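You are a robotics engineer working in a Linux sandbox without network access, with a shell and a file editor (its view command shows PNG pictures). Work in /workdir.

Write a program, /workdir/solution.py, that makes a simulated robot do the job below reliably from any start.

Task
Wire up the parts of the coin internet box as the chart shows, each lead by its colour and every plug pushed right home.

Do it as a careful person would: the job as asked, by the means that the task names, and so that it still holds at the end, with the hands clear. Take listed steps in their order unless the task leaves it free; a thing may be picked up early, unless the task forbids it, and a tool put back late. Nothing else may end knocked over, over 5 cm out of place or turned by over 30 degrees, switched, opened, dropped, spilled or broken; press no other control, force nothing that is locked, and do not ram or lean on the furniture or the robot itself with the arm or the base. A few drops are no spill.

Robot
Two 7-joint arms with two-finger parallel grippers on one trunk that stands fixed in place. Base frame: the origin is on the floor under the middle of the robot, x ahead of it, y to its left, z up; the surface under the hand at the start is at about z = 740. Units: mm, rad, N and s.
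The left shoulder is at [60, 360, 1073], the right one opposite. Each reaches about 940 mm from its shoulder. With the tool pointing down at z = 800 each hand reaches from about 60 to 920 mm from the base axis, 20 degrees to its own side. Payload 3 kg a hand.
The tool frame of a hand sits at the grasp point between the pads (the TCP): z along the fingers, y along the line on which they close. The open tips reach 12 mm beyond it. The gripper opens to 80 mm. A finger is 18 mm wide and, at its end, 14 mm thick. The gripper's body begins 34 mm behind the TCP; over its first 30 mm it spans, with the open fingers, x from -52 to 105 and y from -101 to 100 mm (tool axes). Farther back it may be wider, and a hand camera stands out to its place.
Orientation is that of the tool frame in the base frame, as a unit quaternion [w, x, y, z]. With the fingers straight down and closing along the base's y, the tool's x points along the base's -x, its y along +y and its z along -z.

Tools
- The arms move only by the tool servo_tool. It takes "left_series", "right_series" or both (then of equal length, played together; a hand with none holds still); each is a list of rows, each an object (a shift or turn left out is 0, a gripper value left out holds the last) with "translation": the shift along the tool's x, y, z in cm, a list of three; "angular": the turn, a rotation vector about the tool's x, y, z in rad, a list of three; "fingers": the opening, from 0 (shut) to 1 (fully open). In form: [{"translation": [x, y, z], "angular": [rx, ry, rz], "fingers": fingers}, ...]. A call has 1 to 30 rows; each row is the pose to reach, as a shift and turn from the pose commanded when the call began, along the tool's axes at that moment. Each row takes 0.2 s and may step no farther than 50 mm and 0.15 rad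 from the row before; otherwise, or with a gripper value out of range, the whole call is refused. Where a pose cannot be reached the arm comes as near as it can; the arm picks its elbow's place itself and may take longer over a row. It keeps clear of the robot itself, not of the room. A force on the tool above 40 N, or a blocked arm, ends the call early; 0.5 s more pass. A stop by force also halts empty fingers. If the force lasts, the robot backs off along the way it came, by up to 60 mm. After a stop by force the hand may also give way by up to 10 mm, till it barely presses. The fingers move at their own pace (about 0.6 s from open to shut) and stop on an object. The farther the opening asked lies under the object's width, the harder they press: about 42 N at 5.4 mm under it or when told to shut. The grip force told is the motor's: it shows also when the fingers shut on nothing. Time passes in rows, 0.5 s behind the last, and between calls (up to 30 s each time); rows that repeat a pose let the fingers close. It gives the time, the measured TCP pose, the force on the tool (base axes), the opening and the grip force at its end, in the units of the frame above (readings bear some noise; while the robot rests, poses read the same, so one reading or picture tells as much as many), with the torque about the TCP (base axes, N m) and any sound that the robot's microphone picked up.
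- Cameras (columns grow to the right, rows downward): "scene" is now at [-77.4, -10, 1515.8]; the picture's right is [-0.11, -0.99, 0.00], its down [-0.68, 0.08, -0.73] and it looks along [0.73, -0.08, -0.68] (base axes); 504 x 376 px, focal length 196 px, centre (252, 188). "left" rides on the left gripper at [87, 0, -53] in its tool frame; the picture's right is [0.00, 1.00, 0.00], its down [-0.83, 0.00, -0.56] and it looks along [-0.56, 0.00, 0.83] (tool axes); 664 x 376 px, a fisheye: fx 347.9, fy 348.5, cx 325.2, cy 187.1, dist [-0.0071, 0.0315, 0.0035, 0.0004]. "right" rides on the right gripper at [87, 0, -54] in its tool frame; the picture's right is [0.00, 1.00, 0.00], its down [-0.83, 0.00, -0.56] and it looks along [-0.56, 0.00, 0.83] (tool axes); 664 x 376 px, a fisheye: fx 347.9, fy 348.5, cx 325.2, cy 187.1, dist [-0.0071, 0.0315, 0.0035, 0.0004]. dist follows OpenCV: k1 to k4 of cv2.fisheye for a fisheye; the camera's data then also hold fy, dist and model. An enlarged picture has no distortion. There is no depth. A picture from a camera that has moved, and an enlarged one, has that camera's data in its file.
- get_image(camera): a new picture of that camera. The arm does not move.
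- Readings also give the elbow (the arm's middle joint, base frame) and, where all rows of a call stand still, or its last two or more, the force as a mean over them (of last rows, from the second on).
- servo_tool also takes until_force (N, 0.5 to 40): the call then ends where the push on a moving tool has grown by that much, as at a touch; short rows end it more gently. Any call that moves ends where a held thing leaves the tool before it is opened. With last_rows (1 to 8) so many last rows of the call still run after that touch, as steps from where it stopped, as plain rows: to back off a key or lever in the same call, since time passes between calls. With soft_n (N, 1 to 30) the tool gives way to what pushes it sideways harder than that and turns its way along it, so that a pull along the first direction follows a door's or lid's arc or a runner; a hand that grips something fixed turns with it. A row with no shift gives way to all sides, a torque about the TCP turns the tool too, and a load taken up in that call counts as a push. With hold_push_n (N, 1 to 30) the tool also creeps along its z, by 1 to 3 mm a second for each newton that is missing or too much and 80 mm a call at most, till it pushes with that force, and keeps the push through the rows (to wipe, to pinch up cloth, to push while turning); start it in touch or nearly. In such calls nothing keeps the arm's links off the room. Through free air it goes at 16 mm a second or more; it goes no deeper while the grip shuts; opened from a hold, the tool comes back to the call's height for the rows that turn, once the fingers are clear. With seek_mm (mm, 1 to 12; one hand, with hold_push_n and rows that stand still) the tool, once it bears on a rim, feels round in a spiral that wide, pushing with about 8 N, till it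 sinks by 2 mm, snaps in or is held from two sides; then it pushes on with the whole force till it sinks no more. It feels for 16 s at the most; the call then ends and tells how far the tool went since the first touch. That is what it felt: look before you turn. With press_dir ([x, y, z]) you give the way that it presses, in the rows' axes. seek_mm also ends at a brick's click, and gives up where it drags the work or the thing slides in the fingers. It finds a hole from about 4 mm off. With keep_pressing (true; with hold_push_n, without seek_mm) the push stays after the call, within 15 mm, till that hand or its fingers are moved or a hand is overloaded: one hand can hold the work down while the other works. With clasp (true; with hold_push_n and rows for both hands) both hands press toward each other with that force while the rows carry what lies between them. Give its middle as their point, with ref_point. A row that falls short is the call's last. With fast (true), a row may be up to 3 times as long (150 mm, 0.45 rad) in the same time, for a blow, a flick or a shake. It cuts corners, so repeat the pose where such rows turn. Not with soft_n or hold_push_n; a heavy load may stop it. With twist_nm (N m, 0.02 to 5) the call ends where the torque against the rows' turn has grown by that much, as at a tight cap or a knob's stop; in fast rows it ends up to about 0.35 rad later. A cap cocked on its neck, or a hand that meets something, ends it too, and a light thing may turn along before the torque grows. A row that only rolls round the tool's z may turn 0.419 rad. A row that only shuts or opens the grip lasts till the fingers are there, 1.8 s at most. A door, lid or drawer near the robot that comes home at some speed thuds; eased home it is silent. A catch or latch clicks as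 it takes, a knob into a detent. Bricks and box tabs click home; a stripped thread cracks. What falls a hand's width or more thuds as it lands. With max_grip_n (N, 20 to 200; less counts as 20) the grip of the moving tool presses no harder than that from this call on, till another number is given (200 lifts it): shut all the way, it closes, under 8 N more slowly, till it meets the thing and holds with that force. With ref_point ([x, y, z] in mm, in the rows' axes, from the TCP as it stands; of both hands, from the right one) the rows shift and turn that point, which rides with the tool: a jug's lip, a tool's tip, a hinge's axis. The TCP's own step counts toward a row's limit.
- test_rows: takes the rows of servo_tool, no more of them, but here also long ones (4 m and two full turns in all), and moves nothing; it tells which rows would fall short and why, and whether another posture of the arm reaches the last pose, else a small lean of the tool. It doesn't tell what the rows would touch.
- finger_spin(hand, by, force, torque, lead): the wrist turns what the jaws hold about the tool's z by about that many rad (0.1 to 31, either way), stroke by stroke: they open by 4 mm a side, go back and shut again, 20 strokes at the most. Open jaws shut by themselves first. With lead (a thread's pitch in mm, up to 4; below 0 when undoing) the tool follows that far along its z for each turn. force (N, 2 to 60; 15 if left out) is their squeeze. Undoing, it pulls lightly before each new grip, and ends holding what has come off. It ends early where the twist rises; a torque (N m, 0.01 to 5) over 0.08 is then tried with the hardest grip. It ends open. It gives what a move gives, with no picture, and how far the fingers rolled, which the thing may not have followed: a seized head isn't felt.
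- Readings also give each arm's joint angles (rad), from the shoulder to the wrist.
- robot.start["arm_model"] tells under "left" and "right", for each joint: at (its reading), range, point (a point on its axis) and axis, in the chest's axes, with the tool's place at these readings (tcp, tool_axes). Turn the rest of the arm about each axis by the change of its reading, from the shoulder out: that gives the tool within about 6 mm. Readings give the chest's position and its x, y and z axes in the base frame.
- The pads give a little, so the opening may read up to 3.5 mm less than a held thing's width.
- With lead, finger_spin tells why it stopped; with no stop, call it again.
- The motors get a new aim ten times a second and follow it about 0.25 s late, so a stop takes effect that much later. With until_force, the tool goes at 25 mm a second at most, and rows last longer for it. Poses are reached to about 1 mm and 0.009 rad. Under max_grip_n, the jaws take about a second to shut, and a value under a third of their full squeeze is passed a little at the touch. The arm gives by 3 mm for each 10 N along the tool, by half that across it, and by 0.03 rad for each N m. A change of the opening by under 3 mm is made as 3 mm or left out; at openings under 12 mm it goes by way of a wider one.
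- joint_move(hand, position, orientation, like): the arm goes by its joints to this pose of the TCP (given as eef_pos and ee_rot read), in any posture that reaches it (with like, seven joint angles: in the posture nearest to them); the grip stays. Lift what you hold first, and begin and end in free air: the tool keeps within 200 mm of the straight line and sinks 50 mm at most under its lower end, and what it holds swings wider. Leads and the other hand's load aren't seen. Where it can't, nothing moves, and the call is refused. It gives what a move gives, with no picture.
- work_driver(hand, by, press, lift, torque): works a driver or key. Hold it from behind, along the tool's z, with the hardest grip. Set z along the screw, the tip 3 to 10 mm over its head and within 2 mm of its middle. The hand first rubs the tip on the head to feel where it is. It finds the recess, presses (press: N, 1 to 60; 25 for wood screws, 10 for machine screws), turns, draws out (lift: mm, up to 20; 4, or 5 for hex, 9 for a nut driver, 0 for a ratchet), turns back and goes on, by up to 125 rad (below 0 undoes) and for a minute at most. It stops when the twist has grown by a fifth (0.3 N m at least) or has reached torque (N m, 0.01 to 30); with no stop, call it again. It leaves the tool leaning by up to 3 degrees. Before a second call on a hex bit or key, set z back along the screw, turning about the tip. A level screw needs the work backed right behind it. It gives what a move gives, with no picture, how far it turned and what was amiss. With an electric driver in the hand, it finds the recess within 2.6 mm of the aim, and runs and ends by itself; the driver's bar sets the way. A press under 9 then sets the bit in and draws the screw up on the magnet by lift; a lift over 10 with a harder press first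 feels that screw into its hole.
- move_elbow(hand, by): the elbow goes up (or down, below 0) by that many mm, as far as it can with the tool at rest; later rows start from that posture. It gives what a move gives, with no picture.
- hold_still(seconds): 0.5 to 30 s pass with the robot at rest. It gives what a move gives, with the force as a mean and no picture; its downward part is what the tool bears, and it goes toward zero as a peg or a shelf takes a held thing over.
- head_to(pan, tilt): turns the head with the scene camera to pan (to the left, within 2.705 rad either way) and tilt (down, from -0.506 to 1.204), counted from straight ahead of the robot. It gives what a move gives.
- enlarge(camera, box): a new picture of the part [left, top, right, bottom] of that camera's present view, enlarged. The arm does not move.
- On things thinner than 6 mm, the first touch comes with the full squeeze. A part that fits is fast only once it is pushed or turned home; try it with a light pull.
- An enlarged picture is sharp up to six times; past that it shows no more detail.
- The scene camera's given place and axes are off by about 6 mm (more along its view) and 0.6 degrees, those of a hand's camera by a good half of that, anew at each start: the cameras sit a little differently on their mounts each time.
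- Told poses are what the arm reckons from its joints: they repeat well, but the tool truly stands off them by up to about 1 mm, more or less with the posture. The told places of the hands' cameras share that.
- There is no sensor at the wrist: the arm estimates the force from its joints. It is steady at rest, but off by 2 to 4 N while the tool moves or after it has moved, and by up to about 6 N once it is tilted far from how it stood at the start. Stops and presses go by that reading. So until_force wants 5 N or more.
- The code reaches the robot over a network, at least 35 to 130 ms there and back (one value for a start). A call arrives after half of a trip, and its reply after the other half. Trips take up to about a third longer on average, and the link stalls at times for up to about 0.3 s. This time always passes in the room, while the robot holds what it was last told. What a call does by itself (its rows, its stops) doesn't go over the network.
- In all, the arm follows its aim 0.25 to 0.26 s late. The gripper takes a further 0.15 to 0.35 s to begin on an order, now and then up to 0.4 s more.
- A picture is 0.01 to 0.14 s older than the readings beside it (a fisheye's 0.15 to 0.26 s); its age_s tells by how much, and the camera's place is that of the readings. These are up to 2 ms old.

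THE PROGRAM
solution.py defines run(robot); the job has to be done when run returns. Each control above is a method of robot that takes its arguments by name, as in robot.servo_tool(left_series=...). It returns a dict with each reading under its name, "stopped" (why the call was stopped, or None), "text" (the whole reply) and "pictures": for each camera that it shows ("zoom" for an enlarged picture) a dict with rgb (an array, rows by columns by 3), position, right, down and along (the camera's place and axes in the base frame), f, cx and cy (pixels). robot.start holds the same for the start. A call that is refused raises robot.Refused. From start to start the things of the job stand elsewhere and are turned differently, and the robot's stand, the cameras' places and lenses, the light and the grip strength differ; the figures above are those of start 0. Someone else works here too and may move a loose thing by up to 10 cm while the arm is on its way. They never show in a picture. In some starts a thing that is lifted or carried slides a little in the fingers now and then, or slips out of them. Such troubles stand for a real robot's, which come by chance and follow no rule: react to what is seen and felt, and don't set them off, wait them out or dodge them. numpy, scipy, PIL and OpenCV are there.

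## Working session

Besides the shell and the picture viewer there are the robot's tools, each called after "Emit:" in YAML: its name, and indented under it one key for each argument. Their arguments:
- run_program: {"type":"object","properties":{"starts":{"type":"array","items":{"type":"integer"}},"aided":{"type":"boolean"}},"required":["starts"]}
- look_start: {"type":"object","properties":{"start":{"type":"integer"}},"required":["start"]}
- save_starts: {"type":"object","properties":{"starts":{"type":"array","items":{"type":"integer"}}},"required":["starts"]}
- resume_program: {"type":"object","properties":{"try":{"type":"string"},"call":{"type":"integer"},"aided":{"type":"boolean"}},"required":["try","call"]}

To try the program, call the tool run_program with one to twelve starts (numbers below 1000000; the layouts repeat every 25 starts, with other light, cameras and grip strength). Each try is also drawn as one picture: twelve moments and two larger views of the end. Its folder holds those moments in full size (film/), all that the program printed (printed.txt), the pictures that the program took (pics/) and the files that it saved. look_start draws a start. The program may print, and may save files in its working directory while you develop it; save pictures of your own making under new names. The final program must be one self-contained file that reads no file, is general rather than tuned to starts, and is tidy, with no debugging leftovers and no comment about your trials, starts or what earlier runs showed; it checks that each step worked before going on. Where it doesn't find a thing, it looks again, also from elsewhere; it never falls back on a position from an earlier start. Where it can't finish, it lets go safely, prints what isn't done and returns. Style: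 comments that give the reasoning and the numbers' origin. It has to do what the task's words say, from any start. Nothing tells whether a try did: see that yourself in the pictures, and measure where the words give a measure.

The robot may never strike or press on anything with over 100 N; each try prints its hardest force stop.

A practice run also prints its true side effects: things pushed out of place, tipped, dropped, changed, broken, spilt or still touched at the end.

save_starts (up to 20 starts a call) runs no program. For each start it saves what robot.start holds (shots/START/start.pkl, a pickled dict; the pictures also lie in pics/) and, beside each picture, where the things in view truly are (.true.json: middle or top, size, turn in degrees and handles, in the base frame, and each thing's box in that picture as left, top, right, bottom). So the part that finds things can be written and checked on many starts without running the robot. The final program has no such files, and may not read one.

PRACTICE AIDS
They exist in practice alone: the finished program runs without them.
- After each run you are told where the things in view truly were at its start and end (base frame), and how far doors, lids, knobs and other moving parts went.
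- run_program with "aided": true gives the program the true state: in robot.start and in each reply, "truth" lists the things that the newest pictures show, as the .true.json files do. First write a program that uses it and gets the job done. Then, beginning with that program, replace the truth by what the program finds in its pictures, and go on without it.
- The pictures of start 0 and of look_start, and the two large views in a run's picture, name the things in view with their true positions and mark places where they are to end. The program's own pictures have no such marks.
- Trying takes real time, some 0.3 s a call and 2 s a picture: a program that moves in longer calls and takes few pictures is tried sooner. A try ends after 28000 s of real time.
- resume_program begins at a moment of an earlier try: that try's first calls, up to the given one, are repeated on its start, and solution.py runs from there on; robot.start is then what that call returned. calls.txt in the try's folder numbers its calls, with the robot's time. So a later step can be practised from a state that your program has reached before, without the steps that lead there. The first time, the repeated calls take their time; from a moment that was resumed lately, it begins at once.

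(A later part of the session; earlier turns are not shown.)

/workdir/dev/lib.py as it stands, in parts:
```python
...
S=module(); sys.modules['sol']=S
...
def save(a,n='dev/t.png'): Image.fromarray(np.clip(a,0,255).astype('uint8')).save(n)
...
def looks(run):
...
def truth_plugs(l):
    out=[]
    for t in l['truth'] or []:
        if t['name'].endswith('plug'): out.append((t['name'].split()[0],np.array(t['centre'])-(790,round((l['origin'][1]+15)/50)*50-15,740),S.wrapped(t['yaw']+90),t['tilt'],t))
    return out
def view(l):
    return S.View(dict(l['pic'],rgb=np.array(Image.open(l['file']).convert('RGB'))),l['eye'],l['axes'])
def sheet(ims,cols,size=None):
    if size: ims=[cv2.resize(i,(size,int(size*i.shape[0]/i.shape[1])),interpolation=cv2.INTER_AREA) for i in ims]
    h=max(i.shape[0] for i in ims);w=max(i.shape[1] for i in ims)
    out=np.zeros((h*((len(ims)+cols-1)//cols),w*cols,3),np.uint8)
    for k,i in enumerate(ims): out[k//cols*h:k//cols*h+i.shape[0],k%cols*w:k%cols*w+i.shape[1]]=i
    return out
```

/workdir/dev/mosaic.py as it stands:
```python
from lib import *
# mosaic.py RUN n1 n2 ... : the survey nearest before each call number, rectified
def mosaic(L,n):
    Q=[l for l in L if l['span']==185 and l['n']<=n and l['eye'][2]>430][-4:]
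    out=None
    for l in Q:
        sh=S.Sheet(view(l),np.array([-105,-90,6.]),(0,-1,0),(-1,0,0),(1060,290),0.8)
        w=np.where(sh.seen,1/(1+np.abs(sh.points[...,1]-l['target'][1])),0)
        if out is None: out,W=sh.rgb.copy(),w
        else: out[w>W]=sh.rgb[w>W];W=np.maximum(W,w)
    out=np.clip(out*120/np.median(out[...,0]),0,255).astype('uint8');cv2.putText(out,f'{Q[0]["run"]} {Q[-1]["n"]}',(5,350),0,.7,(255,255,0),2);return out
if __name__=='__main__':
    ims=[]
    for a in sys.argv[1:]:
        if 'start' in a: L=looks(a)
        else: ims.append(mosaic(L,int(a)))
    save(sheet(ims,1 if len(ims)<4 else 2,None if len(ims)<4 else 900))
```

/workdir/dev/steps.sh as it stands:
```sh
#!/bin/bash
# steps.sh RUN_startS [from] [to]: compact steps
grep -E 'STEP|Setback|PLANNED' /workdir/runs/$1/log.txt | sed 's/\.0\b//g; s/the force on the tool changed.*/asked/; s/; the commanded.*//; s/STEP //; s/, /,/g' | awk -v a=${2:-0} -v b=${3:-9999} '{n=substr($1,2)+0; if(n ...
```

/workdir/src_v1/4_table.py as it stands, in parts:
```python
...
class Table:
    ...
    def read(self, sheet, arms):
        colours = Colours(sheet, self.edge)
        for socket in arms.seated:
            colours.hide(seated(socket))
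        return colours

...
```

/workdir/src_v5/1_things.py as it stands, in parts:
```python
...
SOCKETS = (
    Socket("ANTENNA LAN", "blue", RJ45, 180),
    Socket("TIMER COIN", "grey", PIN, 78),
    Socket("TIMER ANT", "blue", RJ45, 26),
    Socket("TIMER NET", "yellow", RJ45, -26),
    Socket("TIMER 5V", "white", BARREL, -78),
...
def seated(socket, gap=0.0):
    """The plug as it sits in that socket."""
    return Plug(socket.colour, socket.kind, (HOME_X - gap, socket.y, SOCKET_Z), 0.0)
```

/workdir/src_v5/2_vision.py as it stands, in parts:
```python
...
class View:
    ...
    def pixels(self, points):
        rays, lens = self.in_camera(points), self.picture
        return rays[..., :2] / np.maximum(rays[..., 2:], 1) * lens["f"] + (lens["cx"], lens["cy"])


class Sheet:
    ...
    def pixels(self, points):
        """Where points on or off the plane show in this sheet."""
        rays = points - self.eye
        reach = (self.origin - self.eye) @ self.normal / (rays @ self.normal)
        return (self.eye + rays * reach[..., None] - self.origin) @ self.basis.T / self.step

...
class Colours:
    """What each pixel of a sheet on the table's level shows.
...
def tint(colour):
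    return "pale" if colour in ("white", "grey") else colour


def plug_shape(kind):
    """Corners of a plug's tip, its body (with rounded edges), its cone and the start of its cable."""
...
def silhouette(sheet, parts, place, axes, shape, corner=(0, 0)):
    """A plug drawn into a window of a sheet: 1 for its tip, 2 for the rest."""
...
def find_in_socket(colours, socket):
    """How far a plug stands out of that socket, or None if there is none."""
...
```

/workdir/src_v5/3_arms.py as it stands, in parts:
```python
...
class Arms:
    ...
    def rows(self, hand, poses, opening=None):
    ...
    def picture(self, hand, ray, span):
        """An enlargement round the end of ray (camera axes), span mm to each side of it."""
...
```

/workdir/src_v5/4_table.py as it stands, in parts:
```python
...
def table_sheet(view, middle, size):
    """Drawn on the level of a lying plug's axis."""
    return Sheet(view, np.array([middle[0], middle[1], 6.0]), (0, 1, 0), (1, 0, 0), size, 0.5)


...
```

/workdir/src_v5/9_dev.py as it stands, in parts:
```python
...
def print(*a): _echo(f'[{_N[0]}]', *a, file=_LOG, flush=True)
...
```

```bash
cd /workdir && bash dev/steps.sh 019_start151 | cut -c1-150 | head -80
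```

```text
[24] fetch white right [-54,-298] -81 pose [-54,-298,23,9,25] o 64 c -14.5 [-152,-360,23,22,25]
[42] plug in red right [-71,-534] -101 pose [-70,-530,17,-101,25] o 28 c 0 MODEM 12V
[69] plug in red right [-28,-212] 10 pose [-35,-213,18,10,28] o 28 c 0.3 POWER UNIT 12V
[94] plug in white right [-151,-360] -73 pose [-152,-356,19,-73,25] o 25 c 1.7 POWER UNIT 5V
[119] plug in white right [-124,-20] 49 pose [-126,-23,17,49,25] o 28 c 0 TIMER 5V
[144] plug in yellow right [-170,-529] -90 pose [-170,-525,17,-90,25] o 31 c 0 MODEM LAN
[169] plug in yellow right [-157,56] 87 pose [-157,52,19,87,25] o 31 c 1.6 TIMER NET
[194] plug in blue left [-132,261] 80 pose [-135,252,18,68,31] o 37 c 1.2 ANTENNA LAN
[224] fetch grey left [-34,49] -96 pose [-34,49,23,-6,25] o 64 c -3.6 [-152,84,23,22,25]
[248] plug in grey left [-150,82] -108 pose [-149,86,17,-108,25] o 28 c 0 TIMER COIN
[279] plug in blue left [-194,-24] -87 pose [-194,-21,17,-87,25] o 31 c 0 TIMER ANT
[311] tug yellow right [-115,-57] 0 pose [-172,-167,13,70,0] o 24 c 13 [-144,-324,16,100,0]
[317] Setback: stopped in row 7 (right hand): asked
[336] tug yellow right [-98,-55] 0 pose [-172,-155,13,65,0] o 24 c 12.4 [-144,-300,16,101,0]
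[342] Setback: stopped in row 6 (right hand): asked
[361] tug yellow right [-92,-55] 0 pose [-165,-139,13,31,0] o 24 c 17.2 [-136,-396,16,71,0]
[367] Setback: stopped in row 6 (right hand): asked
[386] tug yellow right [-93,-55] 0 pose [-187,-182,13,75,0] o 24 c 17.6 [-144,-324,16,107,0]
[392] Setback: stopped in row 6 (right hand): asked
[411] tug yellow right [-91,-56] 0 pose [-181,-158,13,85,0] o 24 c 19.2 [-120,-396,16,129,0]
[417] Setback: stopped in row 6 (right hand): asked
[436] tug yellow right [-91,-55] 0 pose [-187,-189,13,95,0] o 24 c 23.4 [-176,-348,16,94,0]
[442] Setback: stopped in row 6 (right hand): asked
[461] tug yellow right [-89,-55] 0 pose [-189,-202,13,-80,0] o 24 c 24.4 [-176,-348,16,-85,0]
[467] Setback: stopped in row 6 (right hand): asked
[486] tug yellow right [-87,-58] 0 pose [-161,-136,13,195,0] o 24 c 31.5 [-176,-156,16,209,0]
[487] Setback: the yellow lead is out of the right arm's reach
[500] tug white right [-2,-104] -3 pose [-55,-97,13,1,0] o 24 c 2.7 [-152,-228,16,51,0]
[504] Setback: the fingers landed on something by the white lead
[514] PLANNED tug yellow right [-2,-46] 0 pose [-168,-142,13,32,0] o 24 c 2.7 [-136,-372,16,82,0]
[514] Setback: from near by,the yellow lead can't be gripped as planned
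[527] tug yellow right [-2,-47] -2 pose [-55,-55,13,2,0] o 24 c 14.7 [-168,12,16,-48,0]
[531] Setback: the fingers landed on something by the yellow lead
[546] tug white right [-2,-103] -3 pose [-134,-150,13,100,0] o 24 c 6 [-120,-204,16,105,0]
[555] Setback: stopped in row 6 (right hand): asked
[570] PLANNED tug white right [-29,-59] 0 pose [-96,-135,13,20,0] o 24 c 8.4 [-112,-204,16,52,0]
[570] Setback: from near by,the white lead can't be gripped as planned
[583] tug yellow right [-16,-42] 0 pose [-92,-86,13,40,0] o 24 c 7.2 [-176,-36,16,-10,0]
[589] Setback: stopped in row 8 (right hand): asked
[608] PLANNED tug white right [-29,-59] 0 pose [-121,-162,13,34,0] o 24 c 16.8 [-120,-156,16,-16,0]
[608] Setback: from near by,the white lead can't be gripped as planned
[621] tug yellow right [-22,-43] 0 pose [-128,-107,13,39,0] o 24 c 13.6 [-160,-348,16,82,0]
[627] Setback: stopped in row 6 (right hand): asked
[646] tug yellow right [-77,-57] 0 pose [-127,-109,13,35,0] o 24 c 12.8 [-152,-276,16,81,0]
[652] Setback: stopped in row 6 (right hand): asked
[671] tug yellow right [-73,-54] 0 pose [-158,-129,13,35,0] o 24 c 10.5 [-136,-372,16,85,0]
[677] Setback: stopped in row 6 (right hand): asked
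[696] tug yellow right [-2,-48] -2 pose [-132,-110,13,30,0] o 24 c 4.9 [-176,-324,16,78,0]
[702] Setback: stopped in row 6 (right hand): asked
[721] tug yellow right [-78,-57] 0 pose [-129,-106,13,210,0] o 24 c 20.1 [-152,-108,16,184,0]
[722] Setback: the yellow lead is out of the right arm's reach
[735] tug yellow right [-73,-54] 0 pose [-130,-107,13,60,0] o 24 c 17.7 [-152,-348,16,110,0]
[741] Setback: stopped in row 6 (right hand): asked
[760] tug yellow right [-74,-55] 0 pose [-181,-158,13,52,0] o 24 c 15.3 [-144,-324,16,102,0]
[766] Setback: stopped in row 6 (right hand): asked
[785] PLANNED tug white right [-33,-60] 0 pose [-116,-155,13,204,0] o 24 c 15.5 [-120,-156,16,167,0]
[785] Setback: from near by,the white lead can't be gripped as planned
[798] PLANNED tug white right [-33,-59] 0 pose [-116,-154,13,22,0] o 24 c 19.1 [-120,-228,16,62,0]
[798] Setback: from near by,the white lead can't be gripped as planned
[811] tug yellow right [-74,-54] 0 pose [-156,-132,13,195,0] o 24 c 20.6 [-176,-156,16,205,0]
[812] Setback: the yellow lead is out of the right arm's reach
[825] tug yellow right [-75,-55] 0 pose [-155,-133,13,60,0] o 24 c 19.4 [-144,-300,16,110,0]
[831] Setback: stopped in row 6 (right hand): asked
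[845] tug yellow right [-2,-48] -2 pose [-74,-72,13,19,0] o 24 c 14.5 [-176,-12,16,-31,0]
[850] Setback: the grip on the yellow lead reads 0 mm
[866] PLANNED tug white right [-34,-61] 0 pose [-116,-156,13,204,0] o 24 c 23.5 [-120,-156,16,162,0]
[866] Setback: from near by,the white lead can't be gripped as planned
[879] tug yellow right [-2,-50] -7 pose [-153,-118,13,39,0] o 24 c 9.6 [-160,-348,16,88,0]
[885] Setback: stopped in row 6 (right hand): asked
[904] PLANNED tug white right [-33,-59] 0 pose [-126,-175,13,-70,0] o 24 c 25.7 [-80,-180,16,-20,0]
[904] Setback: from near by,the white lead can't be gripped as planned
[917] tug yellow left [-80,-55] 0 pose [-151,-120,13,35,0] o 24 c 36.2 [-168,-132,16,34,0]
[923] Setback: stopped in row 7 (left hand): asked
[942] PLANNED tug white right [-32,-59] 0 pose [-114,-154,13,201,0] o 24 c 27.4 [-120,-156,16,177,0]
[942] Setback: from near by,the white lead can't be gripped as planned
[955] tug yellow right [-82,-55] 0 pose [-193,-153,13,32,0] o 24 c 34.1 [-168,-300,16,75,0]
[961] Setback: stopped in row 6 (right hand): asked
[975] tug yellow right [-2,-48] -4 pose [-143,-112,13,7,0] o 24 c 13.2 [-176,-276,16,54,0]
[981] Setback: stopped in row 6 (right hand): asked
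[1000] tug yellow right [-2,-48] -3 pose [-147,-128,13,60,0] o 24 c 14 [-168,-348,16,110,0]
```

```bash
cd /workdir && bash dev/steps.sh 019_start154 | cut -c1-150 | head -90
```

```text
[24] fetch blue left [-24,337] 90 pose [-24,337,23,0,25] o 64 c -5.8 [-120,312,23,-22,25]
[42] fetch red right [-138,-175] 87 pose [-139,-175,23,-3,25] o 64 c -4.4 [-152,-204,23,-22,25]
[60] fetch grey left [-78,8] -89 pose [-78,8,23,1,25] o 64 c -3.1 [-120,36,23,22,25]
[78] plug in grey left [-122,29] -84 pose [-122,33,17,-84,25] o 28 c 0 TIMER COIN
[104] fetch white right [-28,-390] -75 pose [-30,-390,24,15,29] o 64 c -2.6 [-121,-385,24,22,29]
[122] plug in white right [-120,-385] -72 pose [-121,-381,17,-72,25] o 33 c 0 POWER UNIT 5V
[147] plug in red right [-148,-512] -82 pose [-149,-508,17,-82,25] o 28 c 0 MODEM 12V
[173] plug in yellow right [-188,-406] -89 pose [-188,-403,17,-89,25] o 31 c 0 MODEM LAN
[200] plug in red right [-154,-177] 48 pose [-157,-180,17,48,25] o 28 c 0 POWER UNIT 12V
[225] plug in white right [-120,-8] 52 pose [-122,-12,17,52,25] o 28 c 0 TIMER 5V
[250] plug in yellow right [-189,82] 85 pose [-190,78,17,85,25] o 31 c 0 TIMER NET
[275] tug blue left [-15,9] -82 pose [-97,250,13,-32,0] o 24 c 6.6 [-136,276,16,-9,0]
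[293] haul blue left [-190,292] 0 pose [-184,291,13,-14,0] o 24 c 1.2 [-144,224,16,-90,0]
[316] plug in blue right [-149,257] 107 pose [-146,248,18,107,31] o 31 c 0.6 ANTENNA LAN
[348] tug blue right [-31,-48] -44 pose [-87,6,13,-19,0] o 24 c -9.9 [-176,84,16,-16,0]
[371] plug in blue right [-111,46] -23 pose [-115,48,17,-23,25] o 31 c 0 TIMER ANT
[402] tug yellow right [-33,-39] 0 pose [-169,-155,13,69,0] o 24 c 15.3 [-144,-324,16,98,0]
[408] Setback: stopped in row 7 (right hand): asked
[427] tug yellow right [-98,-54] 0 pose [-176,-157,13,70,0] o 24 c 12.4 [-144,-300,16,103,0]
[433] Setback: stopped in row 6 (right hand): asked
[452] tug yellow right [-97,-56] 0 pose [-167,-137,13,30,0] o 24 c 14.7 [-136,-372,16,72,0]
[458] Setback: stopped in row 6 (right hand): asked
[477] tug yellow right [-91,-56] 0 pose [-185,-183,13,71,0] o 24 c 17.6 [-144,-324,16,106,0]
[483] Setback: stopped in row 7 (right hand): asked
[502] tug yellow right [-90,-57] 0 pose [-177,-162,13,35,0] o 24 c 21.9 [-136,-348,16,78,0]
[508] Setback: stopped in row 6 (right hand): asked
[527] tug yellow right [-92,-56] 0 pose [-195,-219,13,88,0] o 24 c 22.4 [-152,-348,16,108,0]
[533] Setback: stopped in row 7 (right hand): asked
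[552] tug yellow right [-25,-43] 0 pose [-168,-155,13,49,0] o 24 c 14.8 [-152,-396,16,94,0]
[558] Setback: stopped in row 6 (right hand): asked
[577] tug yellow right [-28,-43] 0 pose [-157,-142,13,20,0] o 24 c 15.7 [-152,-372,16,66,0]
[583] Setback: stopped in row 6 (right hand): asked
[602] tug yellow right [-25,-43] 0 pose [-193,-181,13,61,0] o 24 c 20.9 [-144,-420,16,102,0]
[608] Setback: stopped in row 6 (right hand): asked
[627] tug yellow right [-84,-55] 0 pose [-174,-157,13,75,0] o 24 c 19.8 [-128,-396,16,125,0]
[633] Setback: stopped in row 6 (right hand): asked
[652] tug yellow right [-84,-55] 0 pose [-196,-212,13,-89,0] o 24 c 27 [-136,-348,16,-66,0]
[658] Setback: stopped in row 7 (right hand): asked
[677] tug yellow right [-25,-42] 0 pose [-198,-207,13,84,0] o 24 c 26 [-112,-396,16,114,0]
[683] Setback: stopped in row 7 (right hand): asked
[702] tug yellow right [-26,-43] 0 pose [-200,-217,13,-81,0] o 24 c 28.7 [-176,-396,16,-83,0]
[708] Setback: stopped in row 6 (right hand): asked
[727] tug yellow right [-82,-57] 0 pose [-160,-147,13,10,0] o 24 c 20.3 [-152,-372,16,60,0]
[733] Setback: stopped in row 6 (right hand): asked
[752] tug yellow right [-22,-43] 0 pose [-157,-146,13,208,0] o 24 c 33.4 [-168,-132,16,158,0]
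[775] tug yellow right [-82,-54] 0 pose [-197,-218,13,115,0] o 24 c 26.5 [-176,-372,16,98,0]
[781] Setback: stopped in row 7 (right hand): asked
[800] tug yellow right [-82,-55] 0 pose [-206,-198,13,77,0] o 24 c 31 [-112,-396,16,115,0]
[806] Setback: stopped in row 7 (right hand): asked
[825] tug yellow right [-82,-55] 0 pose [-156,-141,13,186,0] o 24 c 34.6 [-160,-132,16,136,0]
[826] Setback: the yellow lead is out of the right arm's reach
[839] tug yellow right [-83,-55] 0 pose [-202,-221,13,-67,0] o 24 c 39 [-176,-420,16,-82,0]
[845] Setback: stopped in row 6 (right hand): asked
[864] tug yellow right [-23,-43] 0 pose [-187,-167,13,26,0] o 24 c 27.8 [-136,-420,16,76,0]
[870] Setback: stopped in row 6 (right hand): asked
[889] tug yellow right [-81,-56] 0 pose [-161,-145,13,35,0] o 24 c 31.3 [-152,-372,16,85,0]
[895] Setback: stopped in row 6 (right hand): asked
[914] tug yellow right [-82,-55] 0 pose [-197,-184,13,30,0] o 24 c 34.7 [-136,-420,16,80,0]
[920] Setback: stopped in row 6 (right hand): asked
[939] tug yellow right [-83,-56] 0 pose [-192,-250,13,114,0] o 24 c 41.3 [-160,-396,16,102,0]
[945] Setback: stopped in row 7 (right hand): asked
[964] tug yellow right [-77,-53] 0 pose [-192,-183,13,52,0] o 24 c 31.4 [-136,-420,16,102,0]
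[970] Setback: stopped in row 6 (right hand): asked
[989] tug yellow right [-77,-54] 0 pose [-207,-227,13,95,0] o 24 c 38.3 [-144,-372,16,114,0]
[995] Setback: stopped in row 7 (right hand): asked
[1014] tug yellow right [-77,-55] 0 pose [-202,-251,13,-65,0] o 24 c 45.2 [-176,-420,16,-81,0]
[1020] Setback: stopped in row 7 (right hand): asked
[1039] tug yellow right [-77,-54] 0 pose [-203,-206,13,41,0] o 24 c 44.2 [-104,-444,16,87,0]
[1045] Setback: stopped in row 6 (right hand): asked
[1064] tug yellow right [-24,-43] 0 pose [-203,-205,13,62,0] o 24 c 29.5 [-136,-444,16,106,0]
[1070] Setback: stopped in row 6 (right hand): asked
[1089] tug yellow right [-31,-47] 0 pose [-210,-227,13,86,0] o 24 c 33.7 [-120,-372,16,122,0]
[1095] Setback: stopped in row 7 (right hand): asked
[1114] tug yellow right [-76,-55] 0 pose [-172,-169,13,20,0] o 24 c 40.2 [-120,-420,16,70,0]
[1120] Setback: stopped in row 6 (right hand): asked
[1139] tug yellow right [-31,-47] 0 pose [-183,-189,13,36,0] o 24 c 30.4 [-136,-444,16,86,0]
[1145] Setback: stopped in row 6 (right hand): asked
[1164] tug yellow right [-21,-43] 0 pose [-161,-177,13,36,0] o 24 c 32.2 [-168,-396,16,86,0]
[1170] Setback: stopped in row 6 (right hand): asked
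[1189] tug yellow right [-30,-47] 0 pose [-160,-177,13,61,0] o 24 c 35.2 [-128,-420,16,111,0]
[1195] Setback: stopped in row 6 (right hand): asked
[1214] tug yellow right [-22,-42] 0 pose [-161,-178,13,14,0] o 24 c 37.5 [-168,-396,16,63,0]
[1220] Setback: stopped in row 6 (right hand): asked
```

```bash
cd /workdir && grep TABLE runs/019_start151/log.txt | sed -n '7,13p' | sed 's/0000000000[0-9]*//g; s/9999999999[0-9]*//g' | cut -c1-220; grep TABLE runs/019_start154/log.txt | sed -n '12,18p' | sed 's/0000000000[0-9]*//g; s/9999999999[0-9]*//g' | cut -c1-220; tail -2 runs/019_start151/log.txt; tail -2 runs/019_start154/log.txt; cat dev/lib.py; python3 dev/mosaic.py 019_start151 278 309 019_start154 400
```

```text
[166] TABLE b(-188,-67|-97|1.1) b(-132,259|80|1.2) g(-34,46|-95|0.9) y(-158,52|86|1.1)  | w-78:-0.1 w-182:-0.1 r-238:0.05 r-355:0.05 y-415:-0.1
[191] TABLE b(-188,-67|-98|1.1) b(-132,259|80|1.2) g(-34,46|-95|0.9)  | y-26:0.05 w-78:0.05 w-182:-0.1 r-238:-0.1 r-355:-0.1 y-415:-0.7
[221] TABLE b(-188,-59|-98|1.1) g(-34,47|-95|0.9) MISSING | b180:2.3 y-26:None w-78:-0.44 w-182:-0.95 r-238:-0.44 r-355:-0.44 y-415:-0.95
[245] TABLE b(-193,-28|-90|1.1) g(-151,80|-108|0.9) MISSING | b180:0.8 w-78:-0.44 w-182:-0.44 r-238:-0.1 r-355:-0.1 y-415:-0.7
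[276] TABLE b(-194,-25|-88|1.1) MISSING | b180:1.05 g78:-0.5 w-78:-0.44 w-182:-0.7 r-238:-0.1 r-355:-0.44 y-415:-0.95
[308] TABLE  MISSING | b180:0.55 g78:-0.1 b26:0.05 w-78:-0.44 w-182:-0.1 r-238:0.05 r-355:0.05 y-415:-0.1
[333] TABLE  MISSING | b180:1.3 g78:0.3 b26:0.8 w-78:0.05 w-182:-0.44 r-238:-0.1 r-355:-0.1 y-415:-0.44
[272] TABLE b(-15,9|-82|1.1) b(-122,324|103|1.1)  | g78:-1.0 y-26:-0.5 w-78:-0.44 w-182:-0.1 r-238:0.8 r-355:0.05 y-415:-0.5
[290] TABLE b(-28,59|-74|1.0) MISSING | g78:-0.44 y-26:-0.5 w-78:-1.0 w-182:0.5 r-238:1.05 r-355:0.5 y-415:-0.5
[313] TABLE b(-148,257|105|1.2) MISSING | g78:-0.5 y-26:None w-78:-1.0 w-182:0.5 r-238:1.3 r-355:0.55 y-415:0.0
[345] TABLE b(-31,-48|-44|0.9) MISSING | b180:1.05 g78:0.05 w-78:-0.1 w-182:0.3 r-238:1.05 r-355:0.3 y-415:-0.5
[368] TABLE b(-112,46|-25|1.1) MISSING | b180:0.8 g78:-1.5 w-78:0.0 w-182:0.0 r-238:0.5 r-355:0.55 y-415:0.0
[399] TABLE  MISSING | b180:-0.7 g78:-0.7 b26:-0.5 w-78:-1.0 w-182:-0.44 r-238:0.8 r-355:-0.1 y-415:-1.0
[424] TABLE  MISSING | b180:0.55 g78:-0.44 b26:-0.1 w-78:-1.0 w-182:-0.44 r-238:0.55 r-355:-0.1 y-415:-1.5
[1080] Not plugged in: TIMER NET, TIMER 5V
[1080] real 2371
[1227] Not plugged in: TIMER NET
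[1227] real 2757
import sys,glob,types,pickle,time,numpy as np,cv2
from PIL import Image
def module():
    m=types.ModuleType('sol'); exec(compile(''.join(open(f).read() for f in sorted(glob.glob('/workdir/src/[1-8]_*.py'))),'/workdir/solution.py','exec'),m.__dict__); return m
S=module(); sys.modules['sol']=S
def q2R(q): return S.Rotation.from_quat([*q[1:],q[0]]).as_matrix()
def save(a,n='dev/t.png'): Image.fromarray(np.clip(a,0,255).astype('uint8')).save(n)
import os,re
import json
def looks(run):
    L=pickle.load(open(f'runs/{run}/log.pkl','rb'))
    F=sorted(glob.glob(f'runs/{run}/pics/*_zoom.png'),key=lambda f:int(os.path.basename(f).split('_')[0]));k=0
    for l in L:
        k0=k
        while k<len(F):
            j=json.load(open(F[k][:-4]+'.json'));k+=1
            if abs(j['f']-l['pic']['f'])<0.2 and abs(j['cx']-l['pic']['cx'])<0.2 and abs(j['cy']-l['pic']['cy'])<0.2: l['file']=F[k-1];break
        else: k=k0
        l['run']=run
    return [l for l in L if 'file' in l]
def truth_plugs(l):
    out=[]
    for t in l['truth'] or []:
        if t['name'].endswith('plug'): out.append((t['name'].split()[0],np.array(t['centre'])-(790,round((l['origin'][1]+15)/50)*50-15,740),S.wrapped(t['yaw']+90),t['tilt'],t))
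    return out
def view(l):
    return S.View(dict(l['pic'],rgb=np.array(Image.open(l['file']).convert('RGB'))),l['eye'],l['axes'])
def sheet(ims,cols,size=None):
    if size: ims=[cv2.resize(i,(size,int(size*i.shape[0]/i.shape[1])),interpolation=cv2.INTER_AREA) for i in ims]
    h=max(i.shape[0] for i in ims);w=max(i.shape[1] for i in ims)
    out=np.zeros((h*((len(ims)+cols-1)//cols),w*cols,3),np.uint8)
    for k,i in enumerate(ims): out[k//cols*h:k//cols*h+i.shape[0],k%cols*w:k%cols*w+i.shape[1]]=i
    return out
```

View /workdir/dev/t.png

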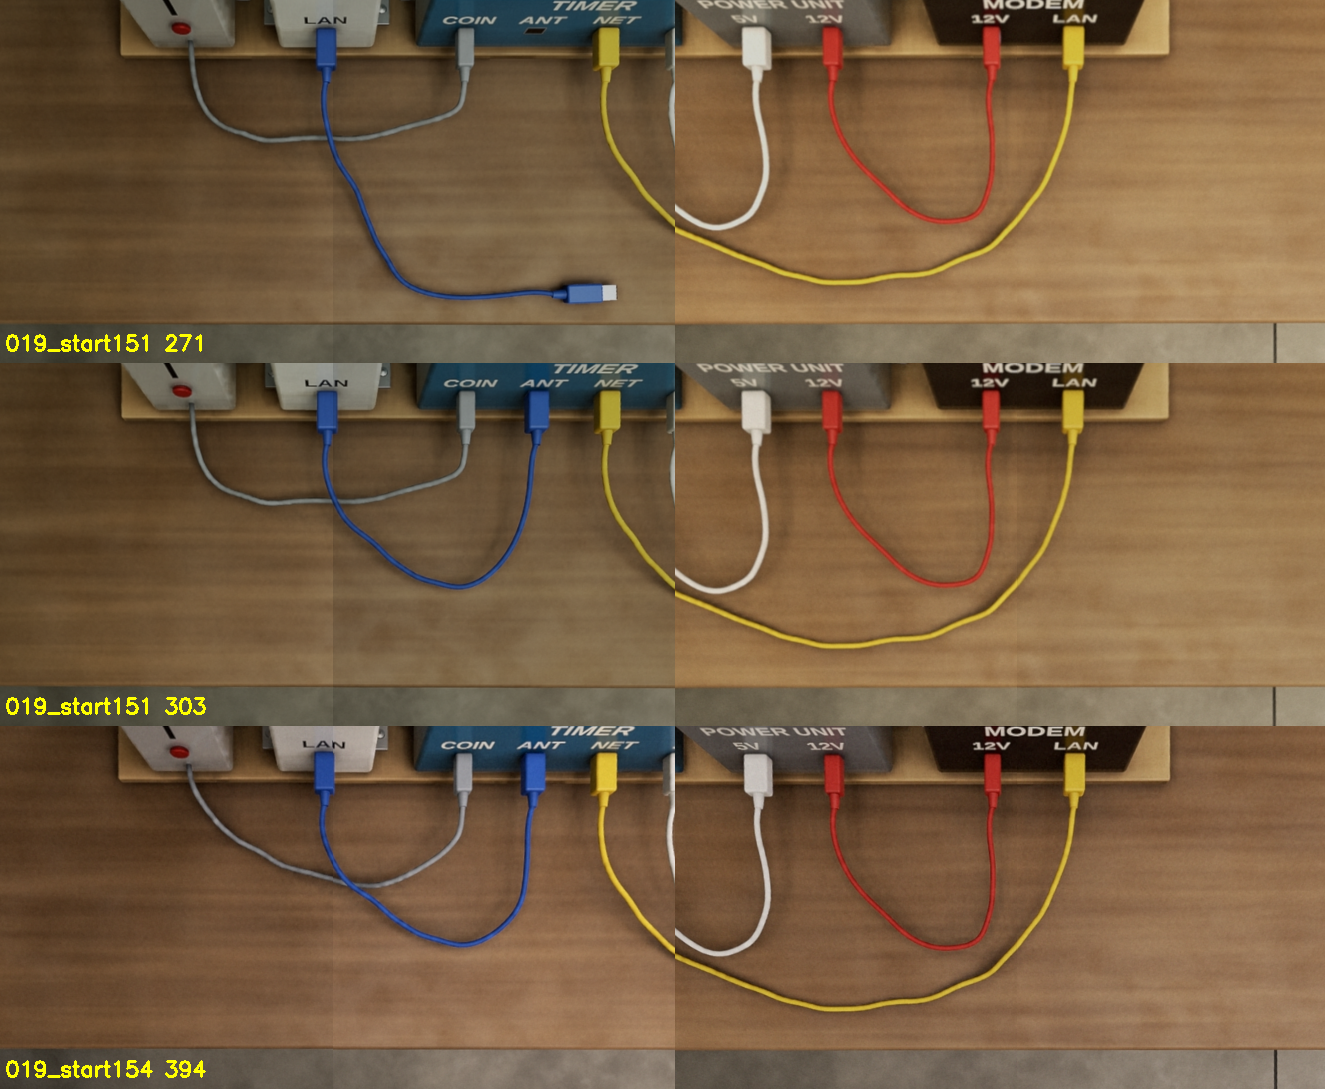

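```bash
cd /workdir && cat > dev/t_sock.py <<'E'
from lib import *
import itertools
ims=[]
for run,n in (('019_start151',191),('019_start151',217),('019_start154',290),('019_start154',309)):
    L=looks(run);Q=[l for l in L if l['span']==185 and l['n']<=n and l['eye'][2]>430][-4:]
    l=Q[1];sh=S.table_sheet(view(l),(-135,l['target'][1]),(364,300));c=S.Colours(sh,-220.)
    s=S.SOCKETS[3];parts=S.plug_shape(s.kind)[:3]
    worth=(c.share['yellow']-(1-c.filled))*c.valid
    fits=[]
    for gap,aside in itertools.product(np.arange(-2,s.kind.tip,.5),(-1.5,0,1.5)):
        body=S.silhouette(sh,parts,S.seated(s,gap).place+(0,aside,0),np.eye(3),worth.shape)==2
        fits.append((worth[body].sum(),(body&c.valid).sum(),gap))
    sc,ar,gap=max(fits);print(run,l['n'],sc/ar,ar,gap,S.find_in_socket(c,s))
    p=sh.pixels(S.seated(s).place).astype(int);w=np.s_[p[1]-90:p[1]+60,p[0]-60:p[0]+60]
    a=sh.rgb[w];b=np.repeat(c.share['yellow'][w][...,None],3,2)*255
    ims+= [cv2.resize(np.hstack([a,b]).astype('uint8'),None,fx=2.5,fy=2.5)]
    body=S.silhouette(sh,parts,S.seated(s,0).place,np.eye(3),worth.shape)==2
    print('  rgb',sh.rgb[body&c.valid].mean(0).round(),'wood',np.median(sh.rgb[c.table],0),'light',c.light[body&c.valid].mean().round(2))
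save(sheet(ims,2))
E
python3 dev/t_sock.py
```

```text
019_start151 189 0.4331522073831644 1998 1.0 0.050000000000000044
  rgb [163. 141.  46.] wood [137.6875  109.26953  76.125  ] light -0.1
019_start151 214 0.3563034569042334 1999 1.0 None
  rgb [147. 127.  42.] wood [128.09375 101.52539  70.61719] light -0.12
019_start154 288 0.5227862713788006 1850 -0.5 -0.5
  rgb [177. 146.  45.] wood [132.94531  97.6875   70.3125 ] light 0.03
019_start154 306 0.3957031013429627 2580 7.5 None
  rgb [185. 153.  52.] wood [139.27246 102.46289  74.1875 ] light 0.03
```

View /workdir/dev/t.png

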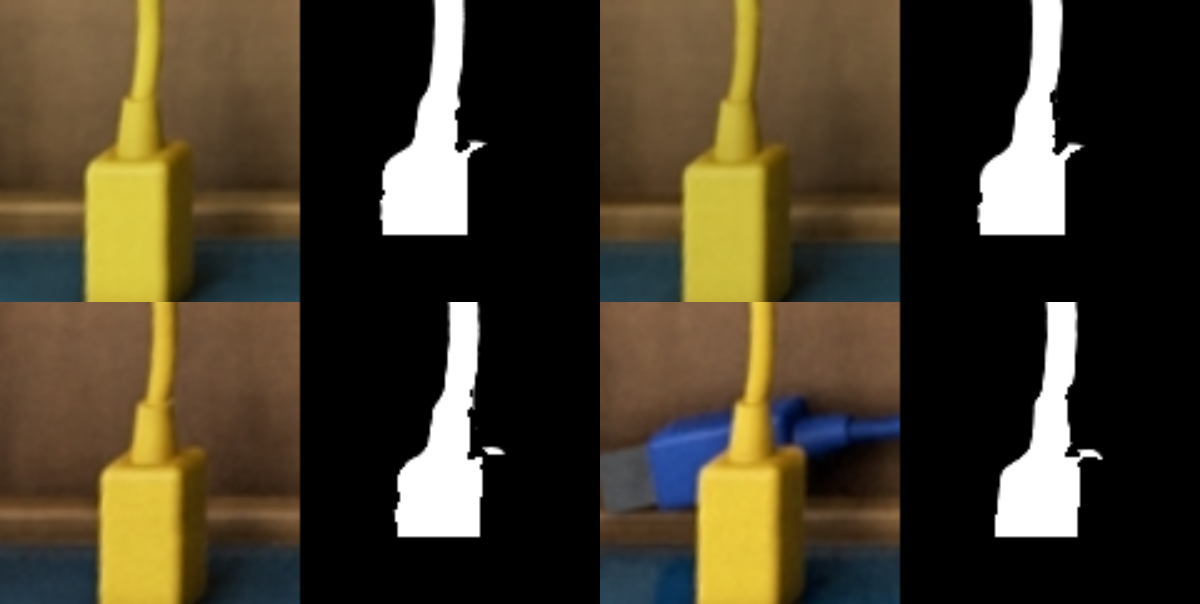

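```bash
cd /workdir && nproc && cat > dev/t_sock.py <<'E'
from lib import *
import itertools
from multiprocessing import Pool
def one(run):
    out=[]
    try: L=looks(run)
    except Exception as e: return out
    Q=[l for l in L if l['span']==185 and l['eye'][2]>430]
    for k in range(0,len(Q)-3,4):
        G=Q[k:k+4]
        if k>4*24: break
        C=[S.Colours(S.table_sheet(view(l),(-135,l['target'][1]),(364,300)),-220.) for l in G]
        for s in S.SOCKETS:
            i=min(range(4),key=lambda i:abs(G[i]['target'][1]-s.y));c=C[i];sh=c.sheet
            tr=[t for t in truth_plugs(G[i]) if t[0]==s.colour and abs(t[1][1]-s.y)<4 and abs(t[1][2]-43)<4 and t[1][0]>-30]
            parts=S.plug_shape(s.kind)[:3]
            top=parts[1][parts[1][:,2]>0]
            worth=(c.share[S.tint(s.colour)]-(1-c.filled))*c.valid
            own=c.share[S.tint(s.colour)]
            f1=[];f2=[]
            for gap,aside in itertools.product(np.arange(-2,s.kind.tip,1.),(-1.5,0,1.5)):
                pl=S.seated(s,gap).place+(0,aside,0)
                body=S.silhouette(sh,parts,pl,np.eye(3),worth.shape)==2
                f1.append((worth[body].sum(),(body&c.valid).sum(),gap))
                t=(S.silhouette(sh,[top],pl,np.eye(3),worth.shape)>0)&c.valid
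                f2.append(own[t].mean() if t.any() else 0)
            sc,ar,gap=max(f1)
            out.append((run,G[i]['n'],s.name,bool(tr),sc/ar,max(f2),gap))
    return out
if __name__=='__main__':
    runs=[os.path.basename(d) for d in sorted(glob.glob('runs/01[89]_start*'))]
    R=sum(Pool(4).map(one,runs),[]);pickle.dump(R,open('dev/sock.pkl','wb'))
    for s in S.SOCKETS:
        for tr in (True,False):
            a=np.array([r[4:6] for r in R if r[2]==s.name and r[3]==tr])
            q=(0,1,50) if tr else (50,97,99,100)
            print(s.name.ljust(15),tr,len(a),np.percentile(a[:,0],q).round(2),np.percentile(a[:,1],q).round(2))
E
time timeout 570 python3 dev/t_sock.py
```

```text
2
ANTENNA LAN     True 184 [0.82 0.85 0.92] [0.97 0.97 0.99]
ANTENNA LAN     False 244 [-1.   -0.98 -0.05 -0.02] [0.   0.   0.38 0.41]
TIMER COIN      True 230 [0.47 0.6  0.75] [0.92 0.92 0.97]
TIMER COIN      False 198 [-1.   -0.84 -0.77 -0.24] [0.   0.01 0.02 0.03]
TIMER ANT       True 144 [0.75 0.8  0.92] [1. 1. 1.]
TIMER ANT       False 284 [-1.    0.33  0.36  0.37] [0.   0.75 0.76 0.77]
TIMER NET       True 141 [0.21 0.24 0.57] [0.85 0.86 0.98]
TIMER NET       False 287 [-1.   -0.86 -0.4  -0.38] [0. 0. 0. 0.]
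TIMER 5V        True 170 [0.24 0.36 0.79] [0.9  0.93 1.  ]
TIMER 5V        False 258 [-1.   -0.93 -0.79 -0.78] [0.   0.04 0.16 0.17]
POWER UNIT 5V   True 191 [0.88 0.89 0.94] [0.97 0.99 1.  ]
POWER UNIT 5V   False 237 [-1.   -0.8  -0.59 -0.34] [0.   0.03 0.26 0.28]
POWER UNIT 12V  True 250 [0.78 0.81 0.89] [0.9  0.96 1.  ]
POWER UNIT 12V  False 178 [-1.   -0.91 -0.36  0.04] [0.   0.03 0.31 0.57]
MODEM 12V       True 237 [0.75 0.76 0.89] [0.95 0.95 0.99]
MODEM 12V       False 191 [-1.   -0.95 -0.93 -0.76] [0. 0. 0. 0.]
MODEM LAN       True 187 [0.77 0.77 0.87] [0.93 0.95 0.98]
MODEM LAN       False 241 [-1.   -0.94 -0.82 -0.7 ] [0.   0.   0.   0.21]
real	2m55.057s
user	5m35.977s
sys	0m5.860s
```

```bash
cd /workdir && cat > dev/t_near.py <<'E'
from lib import *
# t_near.py RUN n... : closer looks (span 75) at or after those calls
ims=[]
for a in sys.argv[1:]:
    if 'start' in a: L=looks(a);continue
    l=[l for l in L if l['span']==75 and l['n']>=int(a)][0]
    im=view(l).picture['rgb'].copy();cv2.putText(im,str(l['n']),(5,30),0,1,(255,255,0),2);ims.append(im)
save(sheet(ims,min(3,len(ims)),440),'dev/t2.png')
E
python3 dev/t_near.py 019_start159 275 318 339 && python3 dev/mosaic.py 019_start159 272 316 333
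```

```text
(no output)
```

View /workdir/dev/t.png

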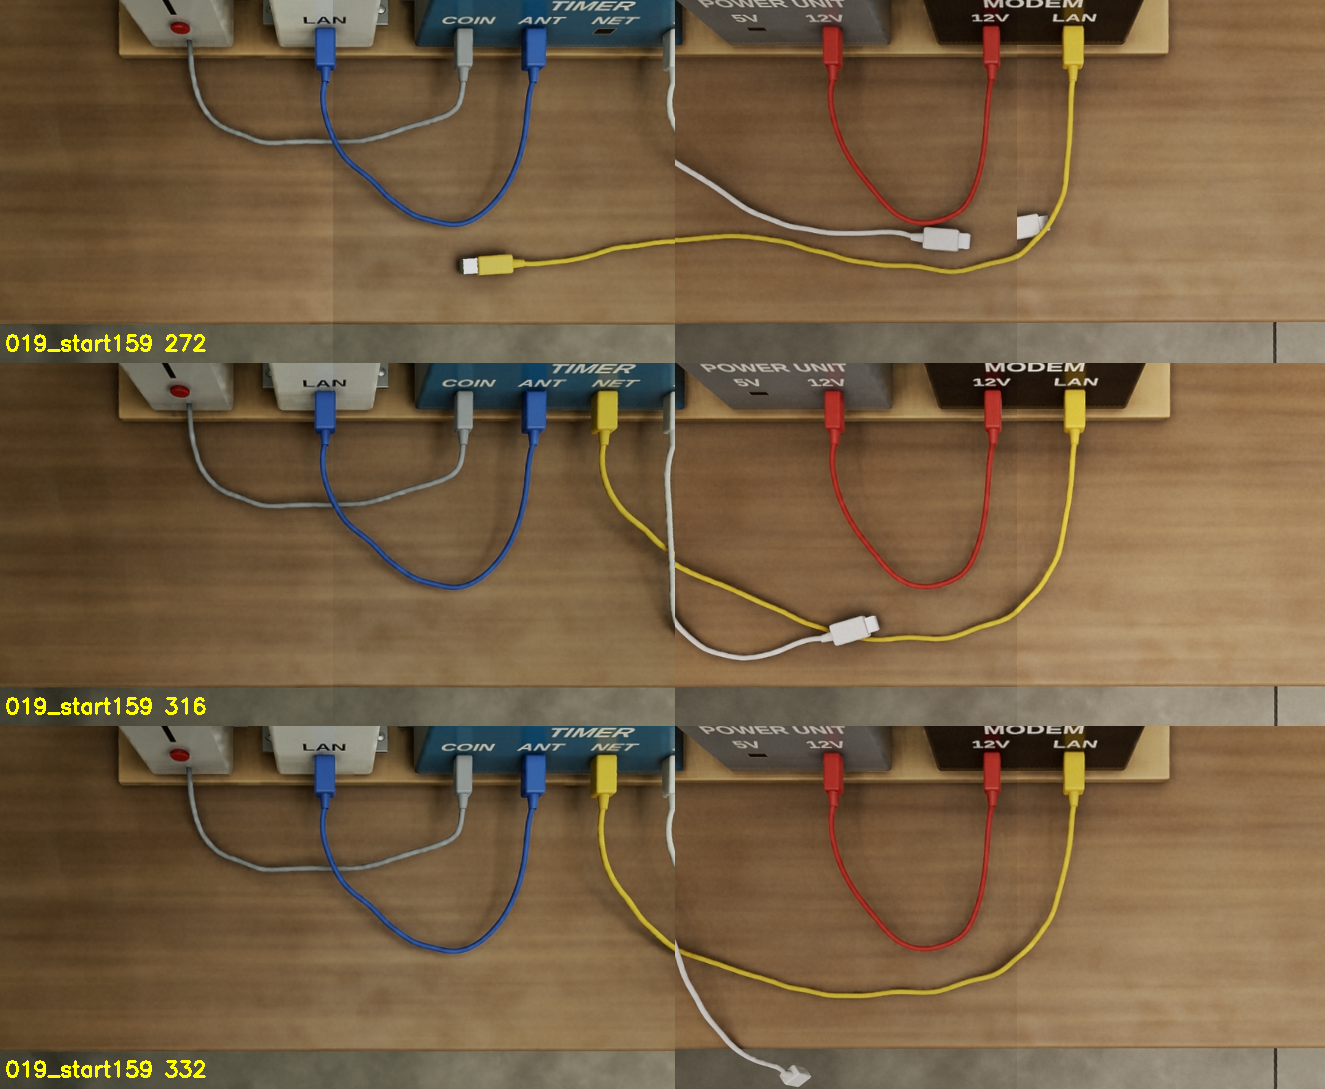

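View /workdir/dev/t2.png

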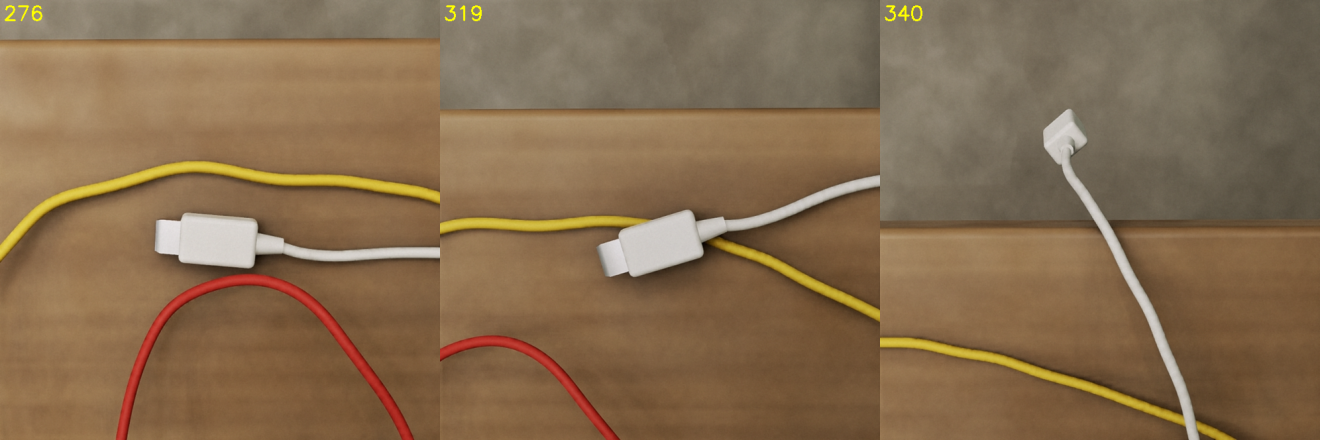

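```bash
cd /workdir && cat > dev/t_pinch.py <<'E'
import glob,re,collections
C=collections.Counter();rows=[]
for d in sorted(glob.glob('runs/01[6-9]_start*')):
    T=open(d+'/log.txt').read().split('STEP ')[1:]
    for t in T:
        if not t.startswith('fetch'): continue
        t=t.split('TABLE')[0]
        m=re.search(r"max_grip_n': 20\}.* o ([\d.]+)",t)
        if not m: continue
        w=float(m[1]);slip='left the tool' in t
        k=('body' if 24<w<31 else 'wide' if w>31 else 'thin');C[k,slip]+=1
        if k!='body' or slip: rows.append((d[5:],t.split()[1],w,slip,re.search(r'pose \[(.*?)\]',t)[1].split(', ')[-1]))
print(C)
for r in rows: print(*r)
E
python3 dev/t_pinch.py | head -60
```

```text
Counter({('body', False): 246, ('wide', False): 10, ('body', True): 10, ('wide', True): 9, ('thin', False): 2})
016_start108 white 37.9 False 33.0
016_start108 white 36.5 False 25.0
016_start108 white 38.4 True 25.0
016_start108 white 36.2 True 29.0
016_start108 white 37.9 False 25.0
016_start113 yellow 26.9 True 25.0
016_start117 yellow 50.1 True 25.0
016_start117 yellow 50.1 True 25.0
017_start105 blue 27.2 True 33.0
017_start105 blue 27.2 True 29.0
017_start105 yellow 40.3 False 25.0
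017_start113 white 46.0 True 25.0
017_start118 white 27.3 True 25.0
017_start119 yellow 27.1 True 29.0
017_start119 blue 49.9 False 25.0
017_start121 yellow 27.0 True 25.0
017_start122 blue 49.8 False 25.0
017_start122 blue 50.0 True 33.0
018_start130 blue 40.0 True 25.0
018_start130 blue 27.2 True 25.0
018_start138 grey 27.2 True 25.0
018_start146 blue 40.7 True 33.0
018_start146 blue 50.0 False 25.0
018_start146 blue 50.0 False 25.0
018_start146 blue 50.0 False 25.0
018_start147 blue 40.1 False 25.0
019_start151 grey 27.0 True 25.0
019_start155 yellow 0.0 False 25.0
019_start155 yellow 14.3 False 25.0
019_start159 white 46.2 True 25.0
019_start171 blue 27.0 True 25.0
```

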